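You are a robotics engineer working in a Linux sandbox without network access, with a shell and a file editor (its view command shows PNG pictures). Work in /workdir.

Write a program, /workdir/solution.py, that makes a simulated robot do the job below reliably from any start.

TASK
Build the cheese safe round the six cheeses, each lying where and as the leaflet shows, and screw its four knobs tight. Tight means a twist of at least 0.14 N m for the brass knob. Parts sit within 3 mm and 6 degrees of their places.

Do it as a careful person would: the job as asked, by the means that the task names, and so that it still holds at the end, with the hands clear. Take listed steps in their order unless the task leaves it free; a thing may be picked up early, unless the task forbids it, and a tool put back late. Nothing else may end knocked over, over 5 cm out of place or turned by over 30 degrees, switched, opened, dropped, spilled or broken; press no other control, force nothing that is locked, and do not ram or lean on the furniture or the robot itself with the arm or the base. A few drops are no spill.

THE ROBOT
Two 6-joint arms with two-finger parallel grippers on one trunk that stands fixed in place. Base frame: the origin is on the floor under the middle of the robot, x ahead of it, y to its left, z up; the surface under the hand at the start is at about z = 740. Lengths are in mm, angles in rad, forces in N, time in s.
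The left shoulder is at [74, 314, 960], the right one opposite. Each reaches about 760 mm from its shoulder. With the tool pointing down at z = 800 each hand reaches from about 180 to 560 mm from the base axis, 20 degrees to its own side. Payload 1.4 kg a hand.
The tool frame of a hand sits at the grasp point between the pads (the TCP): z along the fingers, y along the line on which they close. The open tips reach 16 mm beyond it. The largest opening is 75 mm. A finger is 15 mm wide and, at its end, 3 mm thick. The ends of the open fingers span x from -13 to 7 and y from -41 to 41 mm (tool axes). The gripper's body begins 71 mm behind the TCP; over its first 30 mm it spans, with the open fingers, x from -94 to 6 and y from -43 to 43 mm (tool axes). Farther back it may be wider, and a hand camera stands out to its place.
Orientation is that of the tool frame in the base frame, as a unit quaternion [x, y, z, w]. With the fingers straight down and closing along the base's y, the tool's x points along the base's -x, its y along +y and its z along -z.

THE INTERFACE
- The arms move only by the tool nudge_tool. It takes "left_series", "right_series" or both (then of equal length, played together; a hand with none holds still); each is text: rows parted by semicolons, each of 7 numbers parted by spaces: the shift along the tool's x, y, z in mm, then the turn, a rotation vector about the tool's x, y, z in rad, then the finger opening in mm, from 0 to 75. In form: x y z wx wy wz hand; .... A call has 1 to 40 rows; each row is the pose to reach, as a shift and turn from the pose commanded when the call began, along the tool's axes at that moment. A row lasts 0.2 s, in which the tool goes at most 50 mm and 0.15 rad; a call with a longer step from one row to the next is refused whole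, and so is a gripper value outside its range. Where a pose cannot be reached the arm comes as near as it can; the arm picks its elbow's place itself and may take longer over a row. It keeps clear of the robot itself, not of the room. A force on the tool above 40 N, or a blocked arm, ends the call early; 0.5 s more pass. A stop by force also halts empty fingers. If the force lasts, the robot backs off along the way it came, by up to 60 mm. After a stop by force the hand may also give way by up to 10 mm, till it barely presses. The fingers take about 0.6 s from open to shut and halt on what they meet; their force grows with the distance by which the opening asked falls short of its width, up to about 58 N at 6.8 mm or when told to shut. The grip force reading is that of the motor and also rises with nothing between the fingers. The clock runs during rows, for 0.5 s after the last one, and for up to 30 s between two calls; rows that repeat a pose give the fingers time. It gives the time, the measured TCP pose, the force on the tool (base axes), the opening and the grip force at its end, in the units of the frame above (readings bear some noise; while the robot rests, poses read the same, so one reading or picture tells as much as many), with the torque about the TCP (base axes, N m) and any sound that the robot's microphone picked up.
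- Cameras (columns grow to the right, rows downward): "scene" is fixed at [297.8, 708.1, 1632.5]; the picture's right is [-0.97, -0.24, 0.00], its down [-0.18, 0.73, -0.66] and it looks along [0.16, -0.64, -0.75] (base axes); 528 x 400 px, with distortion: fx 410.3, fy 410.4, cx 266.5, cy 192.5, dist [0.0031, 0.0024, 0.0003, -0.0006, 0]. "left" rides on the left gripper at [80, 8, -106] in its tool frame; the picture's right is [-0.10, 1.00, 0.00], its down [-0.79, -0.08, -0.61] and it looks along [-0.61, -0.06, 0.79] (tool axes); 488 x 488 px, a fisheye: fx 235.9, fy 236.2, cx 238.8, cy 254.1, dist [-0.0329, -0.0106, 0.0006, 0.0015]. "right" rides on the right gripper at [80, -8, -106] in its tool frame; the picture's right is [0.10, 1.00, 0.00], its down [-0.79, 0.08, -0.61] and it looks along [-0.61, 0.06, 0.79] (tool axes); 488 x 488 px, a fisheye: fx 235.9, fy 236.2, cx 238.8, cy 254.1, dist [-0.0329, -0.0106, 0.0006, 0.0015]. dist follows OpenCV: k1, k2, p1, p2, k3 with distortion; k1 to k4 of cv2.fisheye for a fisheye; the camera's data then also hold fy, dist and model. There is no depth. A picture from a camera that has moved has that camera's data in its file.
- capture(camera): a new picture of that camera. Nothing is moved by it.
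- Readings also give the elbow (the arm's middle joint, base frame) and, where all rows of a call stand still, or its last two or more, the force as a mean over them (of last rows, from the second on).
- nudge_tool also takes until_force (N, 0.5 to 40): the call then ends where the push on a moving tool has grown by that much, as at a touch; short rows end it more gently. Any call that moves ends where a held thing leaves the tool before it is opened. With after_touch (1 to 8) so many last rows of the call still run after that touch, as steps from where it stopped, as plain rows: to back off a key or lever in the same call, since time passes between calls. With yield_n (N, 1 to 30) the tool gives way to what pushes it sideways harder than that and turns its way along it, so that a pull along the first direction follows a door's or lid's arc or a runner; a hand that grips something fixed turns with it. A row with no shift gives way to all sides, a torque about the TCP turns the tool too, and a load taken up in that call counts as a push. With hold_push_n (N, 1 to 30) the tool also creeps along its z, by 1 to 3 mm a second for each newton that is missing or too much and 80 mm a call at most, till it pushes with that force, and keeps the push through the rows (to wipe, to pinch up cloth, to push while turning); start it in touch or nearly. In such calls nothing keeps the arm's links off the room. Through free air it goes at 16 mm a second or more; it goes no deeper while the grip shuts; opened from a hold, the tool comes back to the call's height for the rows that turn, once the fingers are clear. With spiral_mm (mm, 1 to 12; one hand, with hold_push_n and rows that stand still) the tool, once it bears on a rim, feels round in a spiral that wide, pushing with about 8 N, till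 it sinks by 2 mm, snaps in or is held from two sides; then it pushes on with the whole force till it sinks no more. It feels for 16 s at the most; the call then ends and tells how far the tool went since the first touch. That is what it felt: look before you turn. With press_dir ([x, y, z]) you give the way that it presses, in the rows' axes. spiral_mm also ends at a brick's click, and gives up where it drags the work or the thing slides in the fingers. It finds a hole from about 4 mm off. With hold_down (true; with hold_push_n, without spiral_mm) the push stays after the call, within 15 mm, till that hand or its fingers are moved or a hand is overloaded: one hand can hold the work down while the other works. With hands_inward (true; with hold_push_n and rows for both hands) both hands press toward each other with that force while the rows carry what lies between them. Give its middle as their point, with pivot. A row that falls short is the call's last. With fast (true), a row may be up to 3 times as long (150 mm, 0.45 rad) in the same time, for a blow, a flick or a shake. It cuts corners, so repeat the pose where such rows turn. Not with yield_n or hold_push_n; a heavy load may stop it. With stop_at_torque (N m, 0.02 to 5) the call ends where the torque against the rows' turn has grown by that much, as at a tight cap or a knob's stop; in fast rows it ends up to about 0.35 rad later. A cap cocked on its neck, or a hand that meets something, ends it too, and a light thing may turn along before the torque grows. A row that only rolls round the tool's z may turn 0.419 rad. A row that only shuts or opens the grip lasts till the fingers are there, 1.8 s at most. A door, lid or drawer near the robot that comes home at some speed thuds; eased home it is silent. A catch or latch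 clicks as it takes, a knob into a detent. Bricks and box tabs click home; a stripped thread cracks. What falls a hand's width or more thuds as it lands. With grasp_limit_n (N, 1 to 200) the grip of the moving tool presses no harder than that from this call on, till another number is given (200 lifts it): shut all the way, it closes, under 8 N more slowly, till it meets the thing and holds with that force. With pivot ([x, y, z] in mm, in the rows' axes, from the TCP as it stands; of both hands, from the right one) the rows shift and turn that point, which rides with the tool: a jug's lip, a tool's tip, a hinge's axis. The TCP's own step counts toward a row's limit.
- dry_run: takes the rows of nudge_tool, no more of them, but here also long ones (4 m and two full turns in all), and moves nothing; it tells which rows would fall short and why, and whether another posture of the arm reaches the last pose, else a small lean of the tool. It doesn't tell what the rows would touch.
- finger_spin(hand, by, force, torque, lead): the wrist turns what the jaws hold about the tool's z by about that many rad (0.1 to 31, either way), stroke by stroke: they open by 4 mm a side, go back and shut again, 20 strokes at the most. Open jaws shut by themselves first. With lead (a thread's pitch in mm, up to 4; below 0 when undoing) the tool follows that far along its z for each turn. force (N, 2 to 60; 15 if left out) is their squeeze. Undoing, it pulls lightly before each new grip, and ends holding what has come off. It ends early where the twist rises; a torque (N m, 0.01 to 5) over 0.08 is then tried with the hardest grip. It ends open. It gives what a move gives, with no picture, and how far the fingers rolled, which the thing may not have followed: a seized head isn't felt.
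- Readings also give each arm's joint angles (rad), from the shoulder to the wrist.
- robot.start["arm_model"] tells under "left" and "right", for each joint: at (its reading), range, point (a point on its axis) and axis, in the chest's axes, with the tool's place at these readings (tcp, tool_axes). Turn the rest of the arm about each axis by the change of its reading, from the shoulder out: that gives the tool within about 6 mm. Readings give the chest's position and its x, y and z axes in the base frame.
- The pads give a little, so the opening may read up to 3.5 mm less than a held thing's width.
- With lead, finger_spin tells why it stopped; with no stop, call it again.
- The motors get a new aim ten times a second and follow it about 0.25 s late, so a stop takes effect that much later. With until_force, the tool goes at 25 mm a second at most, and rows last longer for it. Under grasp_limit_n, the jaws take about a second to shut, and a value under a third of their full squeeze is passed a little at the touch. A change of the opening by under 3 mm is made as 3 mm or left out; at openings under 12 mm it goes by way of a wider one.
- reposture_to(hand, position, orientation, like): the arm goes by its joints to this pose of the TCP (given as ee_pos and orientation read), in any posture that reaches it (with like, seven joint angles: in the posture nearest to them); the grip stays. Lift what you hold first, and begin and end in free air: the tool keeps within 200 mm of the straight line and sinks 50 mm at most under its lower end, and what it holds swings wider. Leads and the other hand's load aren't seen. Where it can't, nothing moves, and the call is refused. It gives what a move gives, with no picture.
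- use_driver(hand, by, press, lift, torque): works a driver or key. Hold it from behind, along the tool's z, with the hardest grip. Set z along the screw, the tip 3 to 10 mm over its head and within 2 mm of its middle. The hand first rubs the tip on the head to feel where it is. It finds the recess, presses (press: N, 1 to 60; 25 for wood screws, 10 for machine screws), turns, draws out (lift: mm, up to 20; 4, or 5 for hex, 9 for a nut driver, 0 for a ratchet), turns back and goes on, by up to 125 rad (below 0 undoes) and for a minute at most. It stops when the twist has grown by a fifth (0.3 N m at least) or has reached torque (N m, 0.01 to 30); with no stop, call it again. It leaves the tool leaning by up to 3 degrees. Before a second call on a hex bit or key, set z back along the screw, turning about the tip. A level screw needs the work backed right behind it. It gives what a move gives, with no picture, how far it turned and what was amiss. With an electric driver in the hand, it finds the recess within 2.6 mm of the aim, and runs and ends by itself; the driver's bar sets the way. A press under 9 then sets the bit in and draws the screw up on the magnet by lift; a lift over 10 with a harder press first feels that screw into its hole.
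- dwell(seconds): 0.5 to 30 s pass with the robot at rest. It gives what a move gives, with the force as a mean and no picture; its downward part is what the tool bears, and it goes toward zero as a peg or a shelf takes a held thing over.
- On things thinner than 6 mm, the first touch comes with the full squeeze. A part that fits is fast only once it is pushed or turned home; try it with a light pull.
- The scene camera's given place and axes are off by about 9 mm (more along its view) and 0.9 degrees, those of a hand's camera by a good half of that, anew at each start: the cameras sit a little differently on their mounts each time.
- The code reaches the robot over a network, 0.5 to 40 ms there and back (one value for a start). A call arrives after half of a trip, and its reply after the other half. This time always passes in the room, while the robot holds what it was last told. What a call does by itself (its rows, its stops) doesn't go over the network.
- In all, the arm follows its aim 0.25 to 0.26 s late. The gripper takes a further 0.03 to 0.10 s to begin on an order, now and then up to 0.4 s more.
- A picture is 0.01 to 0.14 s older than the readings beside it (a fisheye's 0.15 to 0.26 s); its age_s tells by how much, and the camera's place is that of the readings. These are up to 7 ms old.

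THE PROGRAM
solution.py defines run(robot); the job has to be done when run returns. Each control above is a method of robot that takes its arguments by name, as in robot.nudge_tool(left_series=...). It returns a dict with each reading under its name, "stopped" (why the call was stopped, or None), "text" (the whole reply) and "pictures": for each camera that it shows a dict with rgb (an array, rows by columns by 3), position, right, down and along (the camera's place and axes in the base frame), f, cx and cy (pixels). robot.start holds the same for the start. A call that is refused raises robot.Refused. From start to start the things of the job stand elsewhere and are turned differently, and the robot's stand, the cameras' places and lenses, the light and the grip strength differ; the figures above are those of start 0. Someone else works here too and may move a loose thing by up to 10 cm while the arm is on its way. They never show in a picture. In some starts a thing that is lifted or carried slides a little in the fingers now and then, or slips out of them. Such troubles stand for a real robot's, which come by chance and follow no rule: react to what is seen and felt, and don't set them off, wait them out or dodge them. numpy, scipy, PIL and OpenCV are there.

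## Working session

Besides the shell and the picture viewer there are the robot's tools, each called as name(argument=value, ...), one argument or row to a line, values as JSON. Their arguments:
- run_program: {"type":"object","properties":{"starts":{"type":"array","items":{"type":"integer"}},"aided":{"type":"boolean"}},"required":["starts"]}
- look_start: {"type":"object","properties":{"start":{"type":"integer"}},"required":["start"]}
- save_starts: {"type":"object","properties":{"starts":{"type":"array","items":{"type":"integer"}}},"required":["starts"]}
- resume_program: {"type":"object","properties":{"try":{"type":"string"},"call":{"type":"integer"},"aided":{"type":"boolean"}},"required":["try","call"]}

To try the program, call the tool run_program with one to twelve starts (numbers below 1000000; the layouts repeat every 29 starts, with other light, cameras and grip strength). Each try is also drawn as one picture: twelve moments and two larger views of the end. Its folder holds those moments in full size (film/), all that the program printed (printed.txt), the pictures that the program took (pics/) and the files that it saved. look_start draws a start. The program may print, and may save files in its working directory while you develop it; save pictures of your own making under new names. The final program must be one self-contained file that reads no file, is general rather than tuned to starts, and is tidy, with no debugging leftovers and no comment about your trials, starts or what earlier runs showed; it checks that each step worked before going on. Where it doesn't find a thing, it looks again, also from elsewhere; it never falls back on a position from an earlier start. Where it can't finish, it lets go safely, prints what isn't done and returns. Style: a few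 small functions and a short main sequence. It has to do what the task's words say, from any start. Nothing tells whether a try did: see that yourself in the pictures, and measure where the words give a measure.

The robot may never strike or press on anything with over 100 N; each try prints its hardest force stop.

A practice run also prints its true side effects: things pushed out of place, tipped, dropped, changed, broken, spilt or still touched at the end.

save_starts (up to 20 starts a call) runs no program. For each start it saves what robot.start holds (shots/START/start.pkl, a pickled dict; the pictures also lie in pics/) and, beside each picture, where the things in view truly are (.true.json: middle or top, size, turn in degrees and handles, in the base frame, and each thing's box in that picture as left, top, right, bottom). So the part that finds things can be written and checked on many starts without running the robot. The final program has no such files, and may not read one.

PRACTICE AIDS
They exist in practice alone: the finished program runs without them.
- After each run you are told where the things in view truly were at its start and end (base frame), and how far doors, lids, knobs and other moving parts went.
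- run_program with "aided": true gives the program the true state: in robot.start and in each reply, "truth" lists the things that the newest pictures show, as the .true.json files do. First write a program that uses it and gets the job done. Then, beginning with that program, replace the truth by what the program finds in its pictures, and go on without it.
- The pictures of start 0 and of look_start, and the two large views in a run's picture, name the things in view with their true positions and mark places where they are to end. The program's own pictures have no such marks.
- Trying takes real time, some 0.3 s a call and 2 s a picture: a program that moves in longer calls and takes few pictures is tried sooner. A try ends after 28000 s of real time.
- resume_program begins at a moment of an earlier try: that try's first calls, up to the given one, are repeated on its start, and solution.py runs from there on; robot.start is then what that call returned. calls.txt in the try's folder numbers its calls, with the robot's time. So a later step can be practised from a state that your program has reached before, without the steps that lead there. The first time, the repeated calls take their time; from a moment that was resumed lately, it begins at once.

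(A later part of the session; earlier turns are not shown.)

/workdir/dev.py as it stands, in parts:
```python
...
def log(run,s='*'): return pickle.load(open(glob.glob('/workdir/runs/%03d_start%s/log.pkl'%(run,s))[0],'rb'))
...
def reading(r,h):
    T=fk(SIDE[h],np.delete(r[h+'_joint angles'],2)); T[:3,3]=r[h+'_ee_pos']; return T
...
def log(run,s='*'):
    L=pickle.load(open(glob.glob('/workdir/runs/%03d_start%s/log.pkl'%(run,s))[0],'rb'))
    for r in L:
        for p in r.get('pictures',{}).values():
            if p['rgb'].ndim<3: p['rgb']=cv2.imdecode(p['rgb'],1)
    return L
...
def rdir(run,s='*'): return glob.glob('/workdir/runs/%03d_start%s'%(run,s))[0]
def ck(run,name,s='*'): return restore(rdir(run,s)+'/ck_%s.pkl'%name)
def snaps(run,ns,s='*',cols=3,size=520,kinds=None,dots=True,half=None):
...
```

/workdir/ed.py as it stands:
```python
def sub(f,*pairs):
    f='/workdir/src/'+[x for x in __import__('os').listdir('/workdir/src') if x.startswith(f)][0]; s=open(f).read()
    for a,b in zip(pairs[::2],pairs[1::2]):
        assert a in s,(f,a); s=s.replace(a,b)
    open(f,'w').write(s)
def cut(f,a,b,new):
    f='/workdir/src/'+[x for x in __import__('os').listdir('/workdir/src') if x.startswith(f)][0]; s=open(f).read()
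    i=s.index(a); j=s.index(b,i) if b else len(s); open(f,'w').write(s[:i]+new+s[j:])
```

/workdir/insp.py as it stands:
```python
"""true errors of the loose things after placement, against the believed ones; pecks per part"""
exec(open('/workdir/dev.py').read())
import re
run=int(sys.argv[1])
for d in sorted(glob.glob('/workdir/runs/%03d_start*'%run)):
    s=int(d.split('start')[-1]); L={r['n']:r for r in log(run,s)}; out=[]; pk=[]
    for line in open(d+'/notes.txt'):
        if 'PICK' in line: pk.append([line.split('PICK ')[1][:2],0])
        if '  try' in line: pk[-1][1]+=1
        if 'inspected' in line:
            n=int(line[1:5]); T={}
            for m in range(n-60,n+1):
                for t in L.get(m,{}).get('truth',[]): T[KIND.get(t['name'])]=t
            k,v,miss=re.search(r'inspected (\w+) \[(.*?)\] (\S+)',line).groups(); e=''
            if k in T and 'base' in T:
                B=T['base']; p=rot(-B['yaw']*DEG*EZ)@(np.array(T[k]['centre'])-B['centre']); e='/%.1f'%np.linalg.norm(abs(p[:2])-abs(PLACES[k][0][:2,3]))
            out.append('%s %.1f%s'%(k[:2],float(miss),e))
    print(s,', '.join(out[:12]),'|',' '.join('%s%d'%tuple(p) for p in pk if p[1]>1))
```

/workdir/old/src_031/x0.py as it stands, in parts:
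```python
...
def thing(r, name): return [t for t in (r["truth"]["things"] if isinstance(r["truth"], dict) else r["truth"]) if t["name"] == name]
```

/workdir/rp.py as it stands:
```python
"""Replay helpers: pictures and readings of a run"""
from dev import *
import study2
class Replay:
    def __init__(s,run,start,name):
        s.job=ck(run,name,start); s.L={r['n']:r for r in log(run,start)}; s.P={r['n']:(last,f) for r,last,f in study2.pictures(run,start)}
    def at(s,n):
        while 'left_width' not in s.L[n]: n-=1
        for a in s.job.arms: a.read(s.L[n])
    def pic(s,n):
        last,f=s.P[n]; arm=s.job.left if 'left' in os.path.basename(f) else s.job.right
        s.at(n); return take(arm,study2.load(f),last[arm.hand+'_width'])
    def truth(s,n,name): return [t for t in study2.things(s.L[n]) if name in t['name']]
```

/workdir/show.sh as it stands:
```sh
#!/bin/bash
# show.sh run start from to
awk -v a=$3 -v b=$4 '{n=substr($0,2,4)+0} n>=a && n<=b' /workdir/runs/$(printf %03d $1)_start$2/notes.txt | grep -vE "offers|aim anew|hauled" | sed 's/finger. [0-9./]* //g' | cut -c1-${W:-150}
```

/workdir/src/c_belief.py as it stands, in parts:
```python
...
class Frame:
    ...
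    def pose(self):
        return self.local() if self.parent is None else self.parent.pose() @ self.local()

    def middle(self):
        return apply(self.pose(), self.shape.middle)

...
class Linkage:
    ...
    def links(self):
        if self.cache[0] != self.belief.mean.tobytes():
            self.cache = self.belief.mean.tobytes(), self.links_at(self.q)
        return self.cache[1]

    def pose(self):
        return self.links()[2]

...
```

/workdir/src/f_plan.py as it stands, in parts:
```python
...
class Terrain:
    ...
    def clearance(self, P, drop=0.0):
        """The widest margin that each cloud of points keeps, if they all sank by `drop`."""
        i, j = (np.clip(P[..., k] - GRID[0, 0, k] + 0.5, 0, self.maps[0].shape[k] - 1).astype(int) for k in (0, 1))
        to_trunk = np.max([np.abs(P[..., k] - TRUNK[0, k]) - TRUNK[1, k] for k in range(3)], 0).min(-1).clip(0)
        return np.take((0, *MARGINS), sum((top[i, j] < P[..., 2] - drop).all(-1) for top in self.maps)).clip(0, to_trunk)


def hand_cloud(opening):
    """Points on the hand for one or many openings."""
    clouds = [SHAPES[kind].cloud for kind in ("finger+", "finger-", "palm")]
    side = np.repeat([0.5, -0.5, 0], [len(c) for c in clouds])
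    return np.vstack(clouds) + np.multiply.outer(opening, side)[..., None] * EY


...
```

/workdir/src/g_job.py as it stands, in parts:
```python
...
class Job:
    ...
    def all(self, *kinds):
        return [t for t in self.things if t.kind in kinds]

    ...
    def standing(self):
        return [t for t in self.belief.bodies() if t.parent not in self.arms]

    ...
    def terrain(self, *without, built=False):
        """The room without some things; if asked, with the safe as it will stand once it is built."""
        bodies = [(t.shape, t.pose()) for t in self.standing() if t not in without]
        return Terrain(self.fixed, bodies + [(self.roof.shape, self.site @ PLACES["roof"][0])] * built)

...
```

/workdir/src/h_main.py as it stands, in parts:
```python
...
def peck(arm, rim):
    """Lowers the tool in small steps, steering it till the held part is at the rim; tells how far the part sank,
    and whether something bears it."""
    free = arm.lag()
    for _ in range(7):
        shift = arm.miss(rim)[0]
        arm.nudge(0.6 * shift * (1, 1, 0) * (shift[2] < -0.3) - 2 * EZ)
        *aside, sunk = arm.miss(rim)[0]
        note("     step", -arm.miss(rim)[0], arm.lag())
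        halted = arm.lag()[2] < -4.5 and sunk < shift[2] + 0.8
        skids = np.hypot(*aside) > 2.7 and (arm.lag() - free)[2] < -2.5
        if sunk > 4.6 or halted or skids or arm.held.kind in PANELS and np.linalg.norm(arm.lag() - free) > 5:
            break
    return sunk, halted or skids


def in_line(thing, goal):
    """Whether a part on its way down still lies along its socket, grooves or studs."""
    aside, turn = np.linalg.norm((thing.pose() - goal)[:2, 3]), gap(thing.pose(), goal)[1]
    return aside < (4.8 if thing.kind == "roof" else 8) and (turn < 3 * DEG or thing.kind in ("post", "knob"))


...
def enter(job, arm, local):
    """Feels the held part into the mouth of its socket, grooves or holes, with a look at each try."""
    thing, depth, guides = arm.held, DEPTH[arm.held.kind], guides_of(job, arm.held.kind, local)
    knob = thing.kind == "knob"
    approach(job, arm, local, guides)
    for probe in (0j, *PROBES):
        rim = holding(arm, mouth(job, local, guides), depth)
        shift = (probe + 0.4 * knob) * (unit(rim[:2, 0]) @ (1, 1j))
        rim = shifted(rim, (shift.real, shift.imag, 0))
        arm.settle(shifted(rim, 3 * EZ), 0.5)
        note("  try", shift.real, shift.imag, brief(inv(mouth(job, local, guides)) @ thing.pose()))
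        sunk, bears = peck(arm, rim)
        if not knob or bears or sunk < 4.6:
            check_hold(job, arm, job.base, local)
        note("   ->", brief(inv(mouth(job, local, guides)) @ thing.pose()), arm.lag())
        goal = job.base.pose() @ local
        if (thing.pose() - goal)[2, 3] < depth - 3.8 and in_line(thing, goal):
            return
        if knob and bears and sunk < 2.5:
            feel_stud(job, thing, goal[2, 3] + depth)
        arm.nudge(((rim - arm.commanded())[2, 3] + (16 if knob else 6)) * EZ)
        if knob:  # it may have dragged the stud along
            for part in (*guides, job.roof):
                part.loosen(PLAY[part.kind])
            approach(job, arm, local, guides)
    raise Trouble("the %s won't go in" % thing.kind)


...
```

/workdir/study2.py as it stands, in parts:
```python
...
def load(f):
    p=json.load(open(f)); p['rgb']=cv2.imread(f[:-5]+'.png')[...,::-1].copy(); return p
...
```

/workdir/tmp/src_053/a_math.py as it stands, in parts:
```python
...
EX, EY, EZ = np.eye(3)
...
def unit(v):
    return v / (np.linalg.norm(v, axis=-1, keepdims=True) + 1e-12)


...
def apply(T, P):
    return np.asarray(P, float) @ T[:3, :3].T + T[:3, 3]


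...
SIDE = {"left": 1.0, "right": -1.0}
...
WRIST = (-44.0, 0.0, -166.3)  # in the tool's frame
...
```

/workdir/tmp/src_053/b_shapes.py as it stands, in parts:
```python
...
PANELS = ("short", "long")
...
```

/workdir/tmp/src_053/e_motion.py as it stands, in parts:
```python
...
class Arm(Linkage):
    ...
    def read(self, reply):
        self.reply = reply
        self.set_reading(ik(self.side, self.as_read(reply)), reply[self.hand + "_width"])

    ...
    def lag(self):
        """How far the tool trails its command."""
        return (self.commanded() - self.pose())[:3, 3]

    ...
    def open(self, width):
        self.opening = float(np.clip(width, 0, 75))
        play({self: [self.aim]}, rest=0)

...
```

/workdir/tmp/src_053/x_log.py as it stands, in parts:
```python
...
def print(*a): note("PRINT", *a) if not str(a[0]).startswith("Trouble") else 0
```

```bash
cd /workdir && export OMP_NUM_THREADS=1 && python - <<'EOF'
from ed import *
sub('h_','return sunk, halted or skids','return sunk, skids or arm.lag()[2] < min(free[2], 0) - 2',
'''        if not knob or bears or sunk < 4.6:
            check_hold''','''        smooth = sunk > 4.6 and not bears
        if not (knob and smooth):
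            check_hold''',
'< depth - 3.8 and in_line(thing, goal):','< depth - 3.8 and in_line(thing, goal) and (smooth or thing.kind not in PANELS):')
EOF
W=170 ./show.sh 54 167 262 310 | sed 's/  */ /g' | grep -v "CHECK\|see " | head -30; python tmp/pk3.py 54 | cut -c1-200; python insp.py 54 | tail -8 | cut -c1-200
```

```text
[ 263 495] over [ 0.4 -0.2 2.6 0.1 -0.1 -0.1]
[ 264 497] down [ 0.4 0.1 -0.5 0.1 -0.1 -0.3] lag [ 0.73 -0.2 -1.11] tool [ 0.2 11. 20.5 116.8 116.3 -20. ]
[ 267 499] left at [-0.2 0.9 0.2 -0.1 -0. 0.2]
[ 267 499] PICK log 5.01 left tilt 19.54 w 32 [220.2 270.9] 0.0 -> [ 393.3 -95. 820.5 -0.1 0. -119.9] 0.27 19.46
[ 270 510] moved [ 0.3 0.8 0.1 -0. -0. -0.2]
[ 271 512] TROUBLE something is in the way of the left hand
[ 277 529] inspected shelf [ 0.5 -0.3 -179.4] 0.83 0.81
[ 277 529] inspected heart [-51.5 0.9 0.7] 1.85 0.75
[ 277 529] PICK log 9.09 left tilt 19.53 w 32 [219.6 270.3] 0.02 -> [ 393.3 -95. 820.5 -0.1 0. -119.9] 0.27 19.48
[ 280 540] moved [-14.7 -0.6 0.2 -0.1 -0. -1.4]
[ 282 542] moved [ 0.5 -0.3 0. 0. 0. -0. ]
[ 283 544] TROUBLE something is in the way of the left hand
[ 289 563] inspected shelf [ 0.8 -0.2 -179.4] 1.02 0.81
[ 289 563] inspected heart [-51.2 1.1 0.8] 2.1 0.76
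[ 289 563] PICK log 9.31 left tilt 19.59 w 32 [233.1 266. ] 0.04 -> [393.3 -94.9 820.5 0. 0.1 60.1] 0.27 19.5
[ 292 573] moved [-7.9 -6.3 -0.2 0.2 0. -0.2]
[ 294 575] moved [-0.4 0.3 0. -0. -0. 0.3]
[ 296 578] TROUBLE something is in the way of the left hand
[ 302 596] inspected shelf [ 0.7 -0.4 -179.4] 1.06 0.8
[ 302 596] inspected heart [-51.3 0.8 0.8] 2.03 0.72
[ 302 596] PICK log 9.43 left tilt 19.88 w 32 [243.1 268.4] 0.12 -> [393.3 -94.9 820.5 -0. 0.1 60.1] 0.27 19.96
[ 305 606] moved [-4. 0.4 -0.1 0.3 -0.1 -2. ]
[ 308 611] at grasp [ 0.5 0.4 0.1 -0.3 0.1 0.1] lag [ 0.3 -0.45 -0.67]
[ 309 613] grip 31.4 6.0 [ 0.4 -0.65 -0.76]
-40 -5 2 tries [1, 1] first 1.00 final uv mean [-0.32  0.13] sd [0.25 0.41]
-5 5 2 tries [1, 1] first 1.00 final uv mean [-0.6  -0.04] sd [1.01 0.01]
5 15 1 tries [3] first 0.00 final uv mean [-1.78 -0.73] sd [0. 0.]
15 25 23 tries [5, 3, 3, 2, 2, 2, 2, 1, 1, 1, 1, 1, 1, 1] first 0.70 final uv mean [-0.62 -0.02] sd [0.73 0.52]
25 35 12 tries [2, 2, 1, 1, 1, 1, 1, 1, 1, 1, 1, 1] first 0.83 final uv mean [-0.35  0.02] sd [0.79 0.42]
35 70 5 tries [2, 2, 1, 1, 1] first 0.60 final uv mean [-0.85  0.22] sd [0.87 0.48]
054_start161 792 r 20 -52 True -0.7,-0.5 -0.6,-0.2 -2.1,-0.3 0.7,-0.2 -1.5,-0.4 => [-1.73 -0.6 ] z1 6.9
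160 py 2.6/2.0, wh 1.8/1.6, ye 0.7/0.7, py 1.1/0.0, wh 1.8/1.6, ye 0.6/0.7, sh 0.8/1.0, he 0.8/0.6, lo 3.0/3.2, sq 1.1/0.7, he 0.8/0.6, lo 1.3/1.0 | 
161 py 2.5/2.2, wh 1.8/1.0, ye 0.8/1.3, py 1.2/1.4, wh 1.7/1.0, ye 0.8/1.3, sh 0.9/0.0, he 0.7/0.9, lo 1.4/1.0, sq 1.9, po 2.2/2.2, po 0.4/2.2 | sh2 kn5 kn2
162 py 1.6/1.0, wh 0.3/0.1, ye 0.8/1.4, sh 0.5/0.0, he 1.7/1.4, lo 0.3/0.0, sq 1.0, po 1.8/0.4, po 0.8/0.4, po 0.5/0.4, po 0.3/0.4, sh 1.7/0.3 | 
163 py 2.2/1.0, wh 0.6/0.3, ye 1.5/0.8, py 2.3/1.0, wh 0.6/0.3, ye 1.7/0.8, py 2.4/1.0, wh 0.8/0.3, ye 1.8/0.8, sh 1.1/1.0, he 1.0/0.3, lo 2.0/1.4 | kn2
164 py 2.0/2.2, wh 2.3/2.3, ye 2.6/3.1, py 2.2/2.2, wh 2.5/2.3, ye 0.5/0.8, py 2.6/2.2, wh 2.5/2.3, ye 0.7/0.8, sh 0.4/1.0, he 0.8/0.6, lo 2.1/1.4 | kn3 kn2
165 py 1.4/2.0, wh 0.9/1.1, ye 0.5/1.4, sh 0.9/1.4, he 1.1/1.5, lo 2.7/3.2, sq 0.7, he 0.9/1.5, lo 1.6/2.0, sq 0.7, po 0.5/0.4, po 0.6/0.4 | ro2 kn2
166 py 2.4/2.0, wh 0.9/0.1, ye 1.5/1.5, py 1.2/1.0, wh 0.9/0.1, ye 1.5/1.5, sh 0.7/1.0, he 1.2/1.0, lo 1.3/0.0, sq 2.2, sh 0.8/1.0, he 1.0/1.0 | po2 lo3 ro3 kn2 kn2
167 py 3.8/3.2, wh 0.2/1.4, ye 1.7/1.4, py 1.2/1.0, wh 0.2/1.4, ye 1.7/1.4, sh 0.8/1.0, sh 0.8/1.0, he 1.9/2.3, sh 1.0/1.0, he 2.1/2.3, sh 1.1/1.0 | po2
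```

```bash
cd /workdir && export OMP_NUM_THREADS=1 && python - <<'EOF'
import sys; sys.path.insert(0,'/workdir')
from rp import *
R=Replay(54,167,'log267'); job=R.job
for n in (270,271,272,282,283,295,296,307,308):
    r=R.L[n]
    if 'left_ee_pos' in r: print(n,r['call'],r['left_ee_pos'],r['left_wrist_force'],r['left_moment'],r['left_joint angles'],r['left_width'],[l[:200] for l in r['text'].split('\n') if not l.startswith(('left_','right_','t:','chest'))])
R.at(271); a=job.left; T=a.pose(); print(T); P=apply(T,hand_cloud(a.width)); print(job.terrain(job.all('log')[0]).clearance(P[None]), P[P[:,0].argmin()], a.camera.pose()[:3,3], a.links()[0])
print([ (t.kind,t.middle()) for t in job.all('post','post rack','knob')])
snaps(54,[270,280,292,305],167,cols=4,size=400)
EOF
```

```text
271 nudge_tool [240.6, 261.2, 764.8] [0.0, -0.5, 4.0] [-0.03, -0.12, 0.05] [0.159, 0.274, 0.0, 2.512, 0.593, 1.26, -1.78] 41.8 ["left joints allow a turn about the tool's z of: [0.0, -3.84]", 'the left forearm leant on something, up to 20 N']
272 nudge_tool [245.8, 263.3, 793.7] [-0.5, 0.0, -1.9] [0.01, -0.05, -0.01] [0.147, 0.182, 0.0, 2.454, 0.747, 1.264, -1.791] 41.5 ["left joints allow a turn about the tool's z of: [0.175, -4.189]", 'the left forearm leant on something, up to 18 N']
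283 nudge_tool [249.0, 256.5, 765.4] [-1.0, -0.5, 3.1] [-0.03, -0.07, -0.03] [0.182, 0.312, 0.0, 2.452, 0.632, 1.265, -1.784] 41.8 ["left joints allow a turn about the tool's z of: [0.175, -4.014]", 'the left forearm leant on something, up to 20 N']
295 nudge_tool [252.4, 251.0, 763.1] [-0.3, 0.3, 2.0] [-0.04, -0.06, -0.01] [0.323, 0.305, 0.0, 2.47, 0.538, 1.913, 1.499] 41.5 ["left joints allow a turn about the tool's z of: [3.142, -0.524]", 'the left forearm leant on something, up to 8 N']
296 nudge_tool [251.8, 251.8, 762.9] [-0.3, -0.6, 2.9] [-0.06, -0.11, -0.02] [0.319, 0.307, 0.0, 2.471, 0.536, 1.913, 1.497] 41.5 ["left joints allow a turn about the tool's z of: [0.524, -0.524]", 'the left forearm leant on something, up to 11 N']
307 nudge_tool [251.4, 274.6, 759.9] [-1.3, -0.6, 0.6] [0.01, 0.01, 0.01] [0.19, 0.157, 0.0, 2.679, 0.262, 1.888, 1.319] 41.5 ["left joints allow a turn about the tool's z of: [0.175, -0.698]"]
308 nudge_tool [252.5, 274.3, 760.3] [0.5, -0.3, 0.9] [0.03, -0.01, -0.03] [0.19, 0.148, 0.0, 2.686, 0.25, 1.888, 1.321] 41.5 ["left joints allow a turn about the tool's z of: [0.175, -0.698]"]
[[  0.3    0.92  -0.24 239.35]
 [  0.9   -0.36  -0.26 260.44]
 [ -0.32  -0.14  -0.94 767.57]
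 [  0.     0.     0.     1.  ]]
[7.] [184.25 207.48 863.37] [297.67 354.18 844.67] [[  58.1   300.57  959.7 ]
 [  77.79  297.08  960.17]
 [ 138.14  286.9  1216.98]
 [ 280.13  261.32 1010.07]
 [ 265.68  263.73  937.53]
 [ 265.68  263.73  937.53]]
[('post rack', array([365.05, 184.08, 750.91])), ('knob', array([421.15, 465.16, 751.07])), ('post', array([402.77, 119.1 , 820.32])), ('knob', array([240.  , 197.  , 751.04])), ('post', array([377.95, 162.79, 820.31])), ('knob', array([517.53, 435.57, 751.08])), ('post', array([353.06, 206.23, 820.4 ])), ('knob', array([306.55, 398.45, 751.06])), ('post', array([328.09, 249.73, 820.54]))]
```

View /workdir/tmp/m.png

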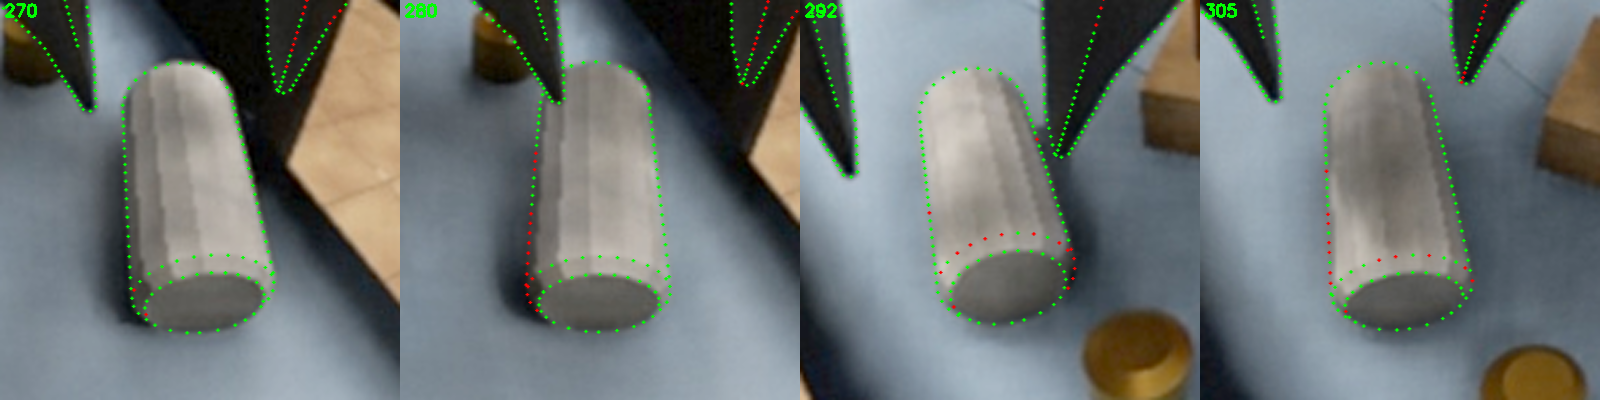

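```bash
cd /workdir && export OMP_NUM_THREADS=1 && cat > tmp/lean.py <<'EOF'
import sys,re; sys.path.insert(0,'/workdir')
from dev import *
C=Counter(); rows=[]; ok=[]
for f in sorted(glob.glob('runs/0*_start*/log.pkl')):
    run=int(f[5:8])
    if run<int(sys.argv[1]): continue
    for r in pickle.load(open(f,'rb')):
        lines=[l for l in r.get('text','').split('\n') if not l.startswith(('left_','right_','t:','chest')) and 'joints allow' not in l]
        for l in lines:
            if run>=46: C[re.sub(r'[-\d.]+','#',l)[:90]]+=1
        for h in SIDE:
            if h+'_ee_pos' not in r or r['call']=='capture': continue
            if h+'_series' not in r['args']: continue
            T=reading(r,h); w=apply(T,np.array(WRIST)); q=np.delete(r[h+'_joint angles'],2)
            m=[l for l in lines if 'leant' in l and h in l]
            if m: print(f[5:-8],r['n'],m[0][4:],'wrist',w.round(),'tcp',T[:3,3].round(),q.round(2))
            elif w[0]<300: ok.append((*w,*q))
for k,v in C.most_common(30): print(v,k)
np.save('tmp/okw.npy',np.array(ok))
EOF
python tmp/lean.py 30 | cut -c1-190 | tail -60; grep -n "WRIST\b" src/a_math.py | head; grep -n "^def leeway" -A8 src/a_math.py
```

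```text
041_start18 45 left wrist leant on something, up to 12 N wrist [467. 328. 909.] tcp [554. 283. 767.] [-0.07  0.73  1.93 -0.2   1.06 -0.97]
041_start18 46 left wrist leant on something, up to 15 N wrist [460. 310. 910.] tcp [549. 276. 767.] [-0.02  0.71  1.99 -0.29  1.16 -0.84]
041_start18 47 left wrist leant on something, up to 8 N wrist [453. 292. 909.] tcp [548. 269. 767.] [ 0.02  0.7   2.04 -0.38  1.27 -0.73]
048_start22 319 left forearm leant on something, up to 18 N wrist [272. 266. 935.] tcp [240. 262. 766.] [ 0.16  0.26  2.51  0.6   1.26 -1.78]
048_start22 320 left forearm leant on something, up to 16 N wrist [279. 268. 964.] tcp [246. 263. 796.] [ 0.14  0.18  2.45  0.76  1.26 -1.79]
050_start22 264 left forearm leant on something, up to 19 N wrist [271. 264. 935.] tcp [239. 259. 766.] [ 0.17  0.26  2.52  0.59  1.26 -1.77]
050_start22 265 left forearm leant on something, up to 17 N wrist [276. 267. 963.] tcp [244. 262. 794.] [ 0.15  0.17  2.46  0.74  1.26 -1.79]
050_start22 276 left forearm leant on something, up to 17 N wrist [283. 262. 935.] tcp [247. 258. 767.] [ 0.17  0.3   2.46  0.64  1.26 -1.76]
050_start22 277 left forearm leant on something, up to 16 N wrist [ 303.  270. 1022.] tcp [266. 265. 854.] [ 0.13  0.11  2.24  1.06  1.26 -1.81]
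050_start22 288 left forearm leant on something, up to 10 N wrist [279. 228. 934.] tcp [251. 251. 765.] [0.32 0.3  2.46 0.56 1.91 1.54]
050_start22 289 left forearm leant on something, up to 16 N wrist [280. 228. 932.] tcp [254. 250. 763.] [0.32 0.31 2.46 0.55 1.91 1.54]
050_start22 290 left forearm leant on something, up to 15 N wrist [ 290.  210. 1020.] tcp [265. 233. 851.] [0.37 0.1  2.26 0.98 1.9  1.6 ]
050_start24 403 left forearm leant on something, up to 14 N wrist [405. 378. 944.] tcp [342. 313. 797.] [-0.22  0.68  1.79  1.1   1.54  1.4 ]
050_start24 405 left forearm leant on something, up to 22 N wrist [404. 377. 920.] tcp [338. 312. 776.] [-0.22  0.74  1.8   1.05  1.54  1.4 ]
050_start27 571 right forearm leant on something, up to 22 N wrist [ 317. -240.  944.] tcp [ 269. -366.  838.] [0.23 0.38 2.28 0.76 2.36 0.19]
054_start167 271 left forearm leant on something, up to 20 N wrist [273. 266. 934.] tcp [241. 261. 765.] [ 0.16  0.27  2.51  0.59  1.26 -1.78]
054_start167 272 left forearm leant on something, up to 18 N wrist [278. 268. 963.] tcp [246. 263. 794.] [ 0.15  0.18  2.45  0.75  1.26 -1.79]
054_start167 283 left forearm leant on something, up to 20 N wrist [284. 259. 934.] tcp [249. 256. 765.] [ 0.18  0.31  2.45  0.63  1.26 -1.78]
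054_start167 284 left forearm leant on something, up to 18 N wrist [ 304.  266. 1022.] tcp [268. 262. 854.] [ 0.14  0.11  2.24  1.06  1.27 -1.83]
054_start167 295 left forearm leant on something, up to 8 N wrist [278. 227. 931.] tcp [252. 251. 763.] [0.32 0.3  2.47 0.54 1.91 1.5 ]
054_start167 296 left forearm leant on something, up to 11 N wrist [278. 228. 931.] tcp [252. 252. 763.] [0.32 0.31 2.47 0.54 1.91 1.5 ]
054_start167 297 left forearm leant on something, up to 11 N wrist [ 288.  209. 1018.] tcp [261. 234. 850.] [0.38 0.09 2.27 0.98 1.9  1.56]
14427 taken
526 stops so far: #
182 stops so far: #, the hardest at # N
51 stopped in row # (right hand): the torque grew by the amount asked; the commanded pose is 
38 stopped in row # (left hand): the torque grew by the amount asked; the commanded pose is n
36 stopped in row # (right hand): the held thing left the tool; the commanded pose is now the
35 stopped in row # (left hand): the held thing left the tool; the commanded pose is now the 
33 left hand would fall short: row #, #, #, # (row #: the arm would meet the robot's body; sh
18 the left forearm leant on something, up to # N
18 heard: thud
17 every row is in reach
16 left hand would fall short: row #, #, # (row #: the arm would meet the robot's body; short
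13 left hand out of reach, approached as far as the arm can: row # (row #: the arm would meet
2 left hand would fall short: row #, # (row #: the arm would meet the robot's body; short by
2 left hand would fall short: row # (row #: the arm would meet the robot's body; short by # 
2 left hand out of reach, approached as far as the arm can: row # (row #: the arm can't take
2 stopped in row # (left hand): the force on the tool passed its limit at # N (the readings 
1 stopped in row # (left hand): the arm was blocked (forearm on something outside); the comm
1 the right forearm leant on something, up to # N
1 stopped in row # (right hand): the arm was blocked (forearm on something outside); the com
1 right hand out of reach, approached as far as the arm can: row # (row #: the arm would mee
1 right hand out of reach, approached as far as the arm can: row # (row #: the arm can't tak
92:WRIST = (-44.0, 0.0, -166.3)  # in the tool's frame
107:    return np.array(points), np.array(axes), pose(p - R @ DOWN @ WRIST, R @ DOWN)
117:    wrist = T[..., :3, :] @ (*WRIST, 1) - (60, 300 * side, 960)
131:def leeway(q):
132-    """How far joint angles lie inside their limits; 100 mm short of full stretch counts as 1 rad."""
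133-    spare = (UPPER + FORE) * (1 - np.cos(np.maximum(q[..., 2] - FORE_BEND, 0) / 2))
134-    return np.minimum(np.minimum(q - Q_LOW, Q_HIGH - q).min(-1), spare / 100)
135-
136-
137-def motions(points, axes, T):
138-    """How the tool shifts and turns with each joint."""
139-    return np.hstack([np.cross(axes, T[:3, 3] - points), axes]).T
```

```bash
cd /workdir && export OMP_NUM_THREADS=1 && sed -n 88,130p src/a_math.py && python - <<'EOF'
import sys; sys.path.insert(0,'/workdir')
from rp import *
import study2
for run,s,ns in ((54,167,(271,283,295,296,308)),(50,24,(403,405)),(50,27,(571,)),(41,18,(45,46,47))):
    L={r['n']:r for r in log(run,s)}
    cks=sorted((int(re.findall(r'\d+',os.path.basename(f))[0]),os.path.basename(f)[3:-4]) for re in [__import__('re')] for f in glob.glob(rdir(run,s)+'/ck_*[0-9].pkl'))
    name=([c for n,c in cks if n<ns[0]] or ['survey'])[-1]; job=ck(run,name,s)
    for n in ns:
        r=L[n]; arm=job.right if s==27 else job.left; arm.read(r); P,A,T=arm.links()
        out=unit(np.cross(T[:3,2],np.cross(EZ,P[4]-(60,300*arm.side,0)))); down=unit(P[4]-P[3]); F=np.array([out,np.cross(down,out),down])
        pts=[(t.kind,p) for t in job.standing() for p in apply(t.pose(),t.shape.cloud)]
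        X=np.array([F@(p-P[4]) for _,p in pts]); d=np.hypot(np.hypot(X[:,1],X[:,2]),np.maximum(np.abs(X[:,0]-45)-30,0)); i=d.argmin()
        print(run,s,n,'out',out,A[4],pts[i][0],pts[i][1],X[i],d[i].round())
EOF
```

```text
Q_LOW = np.array([-2.583, -1.536, 0.035, -1.536, 0.035, -2.059])
Q_HIGH = np.array([3.019, 2.059, 3.054, 1.536, 3.107, 2.059])
UPPER, FORE, FORE_BEND = 264.0, np.hypot(245.0, 60.0), np.arctan2(60.0, 245.0)
DOWN = np.diag([-1.0, 1.0, -1.0])
WRIST = (-44.0, 0.0, -166.3)  # in the tool's frame
STIFFNESS = np.array([230, 200, 220, 19, 12, 10])  # of the joints, in N m / rad


def chain(side, q):
    """Joint points, joint axes and tool pose for six joint angles."""
    links = (((60, 300 * side, 960), -side * EZ, q[0]), ((20, 0, 0), EY, q[1]), ((0, 0, 264), EY, q[2] - np.pi / 2),
             ((245, 0, 60), EY, q[3] - np.pi / 2), ((0, 0, -74), side * EX, q[4] - np.pi / 2),
             ((0, 0, 0), side * EZ, q[5]))
    p, R, points, axes = np.zeros(3), np.eye(3), [], []
    for step, axis, angle in links:
        p = p + R @ step
        points.append(p)
        axes.append(R @ axis)
        R = R @ rot(axis * angle)
    return np.array(points), np.array(axes), pose(p - R @ DOWN @ WRIST, R @ DOWN)


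def fk(side, q):
    return chain(side, q)[2]


def ik(side, T):
    """Joint angles (elbow up) for one or many tool poses; the arm is straight for those beyond its reach."""
    x, y, z = (T[..., :3, i] for i in range(3))
    wrist = T[..., :3, :] @ (*WRIST, 1) - (60, 300 * side, 960)
    turn = np.arctan2(wrist[..., 1], wrist[..., 0])
    ahead, across = (np.stack([np.cos(a), np.sin(a), 0 * a], -1) for a in (turn, turn + np.pi / 2))
    swing = np.arcsin(np.clip(np.sum(across * z, -1), -1, 1))
    pitch = np.arctan2(-np.sum(ahead * z, -1), -z[..., 2])
    roll = np.arctan2(-np.sum(across * x, -1), np.sum(across * y, -1))
    out, up = np.sum(ahead * wrist, -1) - 20 + 74 * np.sin(pitch), wrist[..., 2] + 74 * np.cos(pitch)
    bend = np.arccos(np.clip((out ** 2 + up ** 2 - UPPER ** 2 - FORE ** 2) / (2 * UPPER * FORE), -1, 1))
    shoulder = np.arctan2(out, up) - np.arctan2(FORE * np.sin(bend), UPPER + FORE * np.cos(bend))
    elbow = bend + FORE_BEND
    return np.stack([-side * turn, shoulder, elbow, pitch - shoulder - elbow + np.pi, side * swing + np.pi / 2,
                     side * roll], -1)


54 167 271 out [ 0.97 -0.17 -0.2 ] [ 0.97 -0.17 -0.2 ] post [330.78 248.87 894.05] [73.99  3.28 29.43] 30.0
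54 167 283 out [ 0.96 -0.19 -0.22] [ 0.96 -0.19 -0.22] post [330.78 248.87 894.05] [62.76 -2.62 30.81] 31.0
54 167 295 out [ 0.93 -0.33 -0.15] [ 0.93 -0.33 -0.15] post [350.66 204.5  893.91] [87.11 -7.57 29.29] 33.0
54 167 296 out [ 0.93 -0.33 -0.15] [ 0.93 -0.33 -0.15] post [350.66 204.5  893.91] [87.65 -6.64 28.84] 32.0
54 167 308 out [ 0.97 -0.21  0.08] [ 0.97 -0.21  0.08] post [326.04 247.84 894.05] [79.45 -4.62 48.98] 49.0
50 24 403 out [ 0.89  0.18 -0.41] [ 0.89  0.18 -0.41] post [445.58 385.62 893.54] [66.16 -5.77 26.99] 28.0
50 24 405 out [ 0.88  0.18 -0.43] [ 0.89  0.18 -0.43] post [445.58 385.62 893.54] [57.28 -6.03  4.59] 8.0
50 27 571 out [ 0.95  0.23 -0.23] [-0.95 -0.23  0.23] post [ 376.64 -225.71  896.16] [81.93  0.93 32.71] 33.0
41 18 45 out [0.78 0.04 0.62] [0.78 0.04 0.62] post [458.81 327.73 894.25] [-16.99  -6.87   8.91] 34.0
41 18 46 out [0.75 0.01 0.66] [0.75 0.01 0.66] post [479.91 288.17 894.45] [ 3.74 15.63 27.5 ] 34.0
41 18 47 out [ 0.71 -0.03  0.7 ] [ 0.71 -0.02  0.7 ] post [479.5  283.34 894.45] [ 7.86  1.54 31.47] 32.0
```

```bash
cd /workdir && grep -n "wrist_cloud" -r src/*.py && sed -n '/^class Terrain/,$p' src/f_plan.py
```

```text
src/f_plan.py:181:def wrist_cloud(arm, tools):
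src/f_plan.py:209:        free = (room > 0) & (terrain.clearance(wrist_cloud(arm, tools[fits])) >= 7)
src/f_plan.py:229:    room = np.minimum(terrain.clearance(P, np.minimum(wanted, 15)[:, None]), terrain.clearance(wrist_cloud(arm, tools)))
class Terrain:
    """Height maps, a cell to the mm, of all that stands in the room; each is widened by one of the margins."""

    def __init__(self, fixed, bodies):
        top = fixed.copy()
        solids = [apply(T, s.rings.reshape(-1, 3)) for shape, T in bodies for s in shape.solids if len(s.rings) > 1]
        for P in sorted(solids, key=lambda P: P[:, 2].max()):
            cv2.fillConvexPoly(top, cv2.convexHull(np.int32(P[:, 1::-1] - GRID[0, 0, ::-1] + 0.5)), P[:, 2].max())
        self.maps = [cv2.dilate(top, cv2.getStructuringElement(cv2.MORPH_ELLIPSE, (2 * m + 1,) * 2)) for m in MARGINS]

    def clearance(self, P, drop=0.0):
        """The widest margin that each cloud of points keeps, if they all sank by `drop`."""
        i, j = (np.clip(P[..., k] - GRID[0, 0, k] + 0.5, 0, self.maps[0].shape[k] - 1).astype(int) for k in (0, 1))
        to_trunk = np.max([np.abs(P[..., k] - TRUNK[0, k]) - TRUNK[1, k] for k in range(3)], 0).min(-1).clip(0)
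        return np.take((0, *MARGINS), sum((top[i, j] < P[..., 2] - drop).all(-1) for top in self.maps)).clip(0, to_trunk)


def hand_cloud(opening):
    """Points on the hand for one or many openings."""
    clouds = [SHAPES[kind].cloud for kind in ("finger+", "finger-", "palm")]
    side = np.repeat([0.5, -0.5, 0], [len(c) for c in clouds])
    return np.vstack(clouds) + np.multiply.outer(opening, side)[..., None] * EY


HAND_SAG = np.clip(0.06 * np.linalg.norm(hand_cloud(0) - 16 * EZ, axis=1), 0.5, 8)


def wrist_cloud(arm, tools):
    """For each tool pose, points under the wrist's motor, which stands out away from the shoulder."""
    wrists = tools[:, :3] @ (*WRIST, 1)
    outward = unit(np.cross(tools[:, :3, 2], np.cross(EZ, wrists - (60, 300 * arm.side, 0))))
    return (wrists + 45 * outward)[:, None] + np.vstack([-30 * EZ, disc(25, n=10) @ np.eye(2, 3) - 15 * EZ])


def above(tools, by):
    """Poses drawn back from grasps: upward along the pads, and a little along the fingers."""
    return shifted(tools, by * unit(EZ - tools[..., :3, 1] * tools[..., 2:3, 1] - 0.8 * tools[..., :3, 2]))


def retreat(arm, T, by):
    """The pose drawn back from a grasp by this much, or as far as the arm reaches."""
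    tools = np.array([above(T, part * by) for part in np.linspace(0.1, 1, 10)])
    return tools[max(np.minimum.accumulate(arm.reach(tools) > 0.03).sum() - 1, 0)]


def awkwardness(arm, tools, opening, rise, terrain=None):
    """A cost for each tool pose that grows near the arm's limits and near obstacles; infinite where it won't do."""
    margin = np.min([arm.reach(T) for T in (tools, shifted(tools, rise * EZ), above(tools, 35))], 0)
    cost = np.where(margin > 0.05, 0.15 / np.maximum(margin, 0.05), np.inf)
    for T in arm.blocked:
        cost += 4 * (np.linalg.norm((tools - T)[..., :3, :] * (200, 200, 200, 1), axis=(-1, -2)) < 130)
    if terrain:
        fits = np.isfinite(cost)
        cloud = hand_cloud(np.broadcast_to(opening, cost.shape)[fits])
        room = np.min([terrain.clearance(placed(cloud, T), HAND_SAG) for T in (tools[fits], above(tools[fits], 20))], 0)
        free = (room > 0) & (terrain.clearance(wrist_cloud(arm, tools[fits])) >= 7)
        cost[fits] += np.where(free, 8 / np.maximum(room, 1), np.inf)
    return cost


def arm_balls(arm, q):
    """Centres of balls of 50 mm radius that cover an arm and its hand."""
    points, axes, T = arm.links_at(q)
    hand = [(-44, 0, -125), (-44, 0, -75), (-10, 0, -30), (25, 0, -125), (85, 0, -120)]
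    return np.vstack([link_balls(points, axes)[0], apply(T, hand)])


def path_room(arm, path, terrain):
    """The least clearance along a path, as a share of what is wanted there; less is wanted near its ends."""
    tools, cloud = np.array([arm.links_at(q)[2] for q in path]), hand_cloud(max(arm.width, arm.opening))
    if arm.held:
        cloud = np.vstack([cloud, apply(arm.held.local(), arm.held.shape.cloud)])
    P = placed(cloud, tools)
    at_ends = np.max([m * (terrain.clearance(P[[0, -1]], m) >= m) for m in MARGINS], 0)
    wanted = np.min(0.12 * np.linalg.norm(P[:, None] - P[[0, -1]], axis=3).max(2) + 0.5 * at_ends, 1)
    room = np.minimum(terrain.clearance(P, np.minimum(wanted, 15)[:, None]), terrain.clearance(wrist_cloud(arm, tools)))
    share = room / np.clip(wanted, 0.1, 12)
    for other in arm.belief.arms:
        if other is not arm:
            mine = np.concatenate([P[:, ::8], [arm_balls(arm, q) for q in path]], 1)
            apart = np.linalg.norm(mine[:, :, None] - arm_balls(other, other.q), axis=3).min(2) - 50
            apart[:, P[:, ::8].shape[1]:] -= 50
            share = np.minimum(share, apart.min(1) / np.clip(wanted, 0.1, 25))
    return share[wanted > 1.5].min(initial=1)


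def route(arm, goal, terrain):
    """A smooth path in joint space to a pose; it rises over what is in the way."""
    ends, rng = np.array([ik(arm.side, arm.aim), arm.joints_for(goal)]), np.random.default_rng(len(arm.blocked))
    t, best = np.linspace(0, 1, 41)[:, None], (0, None)
    blend = np.array([1, 5, 10, 10, 5, 1]) * t ** np.arange(6) * (1 - t) ** np.arange(5, -1, -1)
    for n in range(80):
        vias = []
        for q in ends:
            T, rise = fk(arm.side, q), min(25 * n, 260) * rng.uniform(0.2, 1)
            inward = unit(((60, 300 * arm.side, 0) - T[:3, 3]) * (1, 1, 0))
            aside = inward * rng.uniform(-0.1, 0.7) + np.append(rng.normal(0, 0.25, 2), 0) * (n > 10)
            via = ik(arm.side, shifted(T, rise * (EZ + aside)))
            vias += [np.clip(via, Q_LOW + (0, 0, 0.35, 0, 0, 0), Q_HIGH - 0.03)] * 2
        path = blend @ [ends[0], *vias, ends[1]]
        best = max(best, (path_room(arm, path, terrain), path), key=lambda option: option[0])
        if best[0] > 0.95 - n / 100:
            return best[1]
    raise Trouble("no free path for the %s arm" % arm.hand)
```

```bash
cd /workdir && cat go.sh build.sh ed.py && ls src && cat src/x2.py src/x6.py && wc -l src/*.py
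```

```text
#!/bin/bash
# usage: go.sh experiment [run checkpoint [start]]
cd /workdir; ./build.sh $1 >/dev/null
if [ -n "$2" ]; then d=$(ls -d runs/$(printf %03d $2)_start${4:-*}); echo "{\"load\": \"/workdir/$d/ck_$3.pkl\"}" > tmp/conf.json; echo $d $(grep "CHECKPOINT $3\$" $d/notes.txt); else echo '{}' > tmp/conf.json; fi
#!/bin/bash
# usage: build.sh [experiment file]
cd /workdir
if [ -n "$1" ]; then cat src/[a-h]_*.py src/x_log.py src/$1.py > solution.py; else cat src/[a-h]_*.py > solution.py; fi
python -c "import ast;ast.parse(open('solution.py').read())"; wc -l solution.py
def sub(f,*pairs):
    f='/workdir/src/'+[x for x in __import__('os').listdir('/workdir/src') if x.startswith(f)][0]; s=open(f).read()
    for a,b in zip(pairs[::2],pairs[1::2]):
        assert a in s,(f,a); s=s.replace(a,b)
    open(f,'w').write(s)
def cut(f,a,b,new):
    f='/workdir/src/'+[x for x in __import__('os').listdir('/workdir/src') if x.startswith(f)][0]; s=open(f).read()
    i=s.index(a); j=s.index(b,i) if b else len(s); open(f,'w').write(s[:i]+new+s[j:])
a_math.py
b_shapes.py
c_belief.py
d_find.py
e_motion.py
f_plan.py
g_job.py
h_main.py
x2.py
x3.py
x4.py
x5.py
x6.py
x7.py
x_log.py
def experiment(robot, job):
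    stage = json.load(open("/workdir/tmp/conf.json")).get("load", "ck_none.pkl").split("ck_")[-1][:-4]
    if job is None:
        job = Job(robot); survey(job); checkpoint(job, "survey")
    for arm in job.arms:
        arm.robot = robot; arm.reply = robot.start if stage != "none" else arm.reply
    try:
        if stage in ("none", "survey", "cleared"):
            bring_base(job); checkpoint(job, "based")
        build(job)
        finish(job)
        note("ALL DONE")
    except Hopeless as trouble:
        note("NOT DONE", trouble); checkpoint(job, "failed")
    stand_clear(job)
    for t in job.things:
        if t.parent is job.base: note("final", t.kind, brief(t.local()))
def experiment(robot, job):
    stage = json.load(open("/workdir/tmp/conf.json")).get("load", "ck_none.pkl").split("ck_")[-1][:-4]
    if job is None:
        job = Job(robot); survey(job); checkpoint(job, "survey")
    for arm in job.arms:
        arm.robot = robot; arm.reply = robot.start if stage != "none" else arm.reply
    try:
        if stage in ("none", "survey", "cleared"):
            bring_base(job); checkpoint(job, "based")
        build(job)
        checkpoint(job, "built"); persist(job, turn_rack) and persist(job, turn_rack)
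        note("ALL DONE")
    except Hopeless as trouble:
        note("NOT DONE", trouble); checkpoint(job, "failed")
    stand_clear(job)
    for t in job.things:
        if t.parent is job.base: note("final", t.kind, brief(t.local()))
   155 src/a_math.py
   198 src/b_shapes.py
   362 src/c_belief.py
   306 src/d_find.py
   165 src/e_motion.py
   257 src/f_plan.py
   659 src/g_job.py
   617 src/h_main.py
    17 src/x2.py
    32 src/x3.py
    13 src/x4.py
    33 src/x5.py
    17 src/x6.py
    34 src/x7.py
    71 src/x_log.py
  2936 total
```

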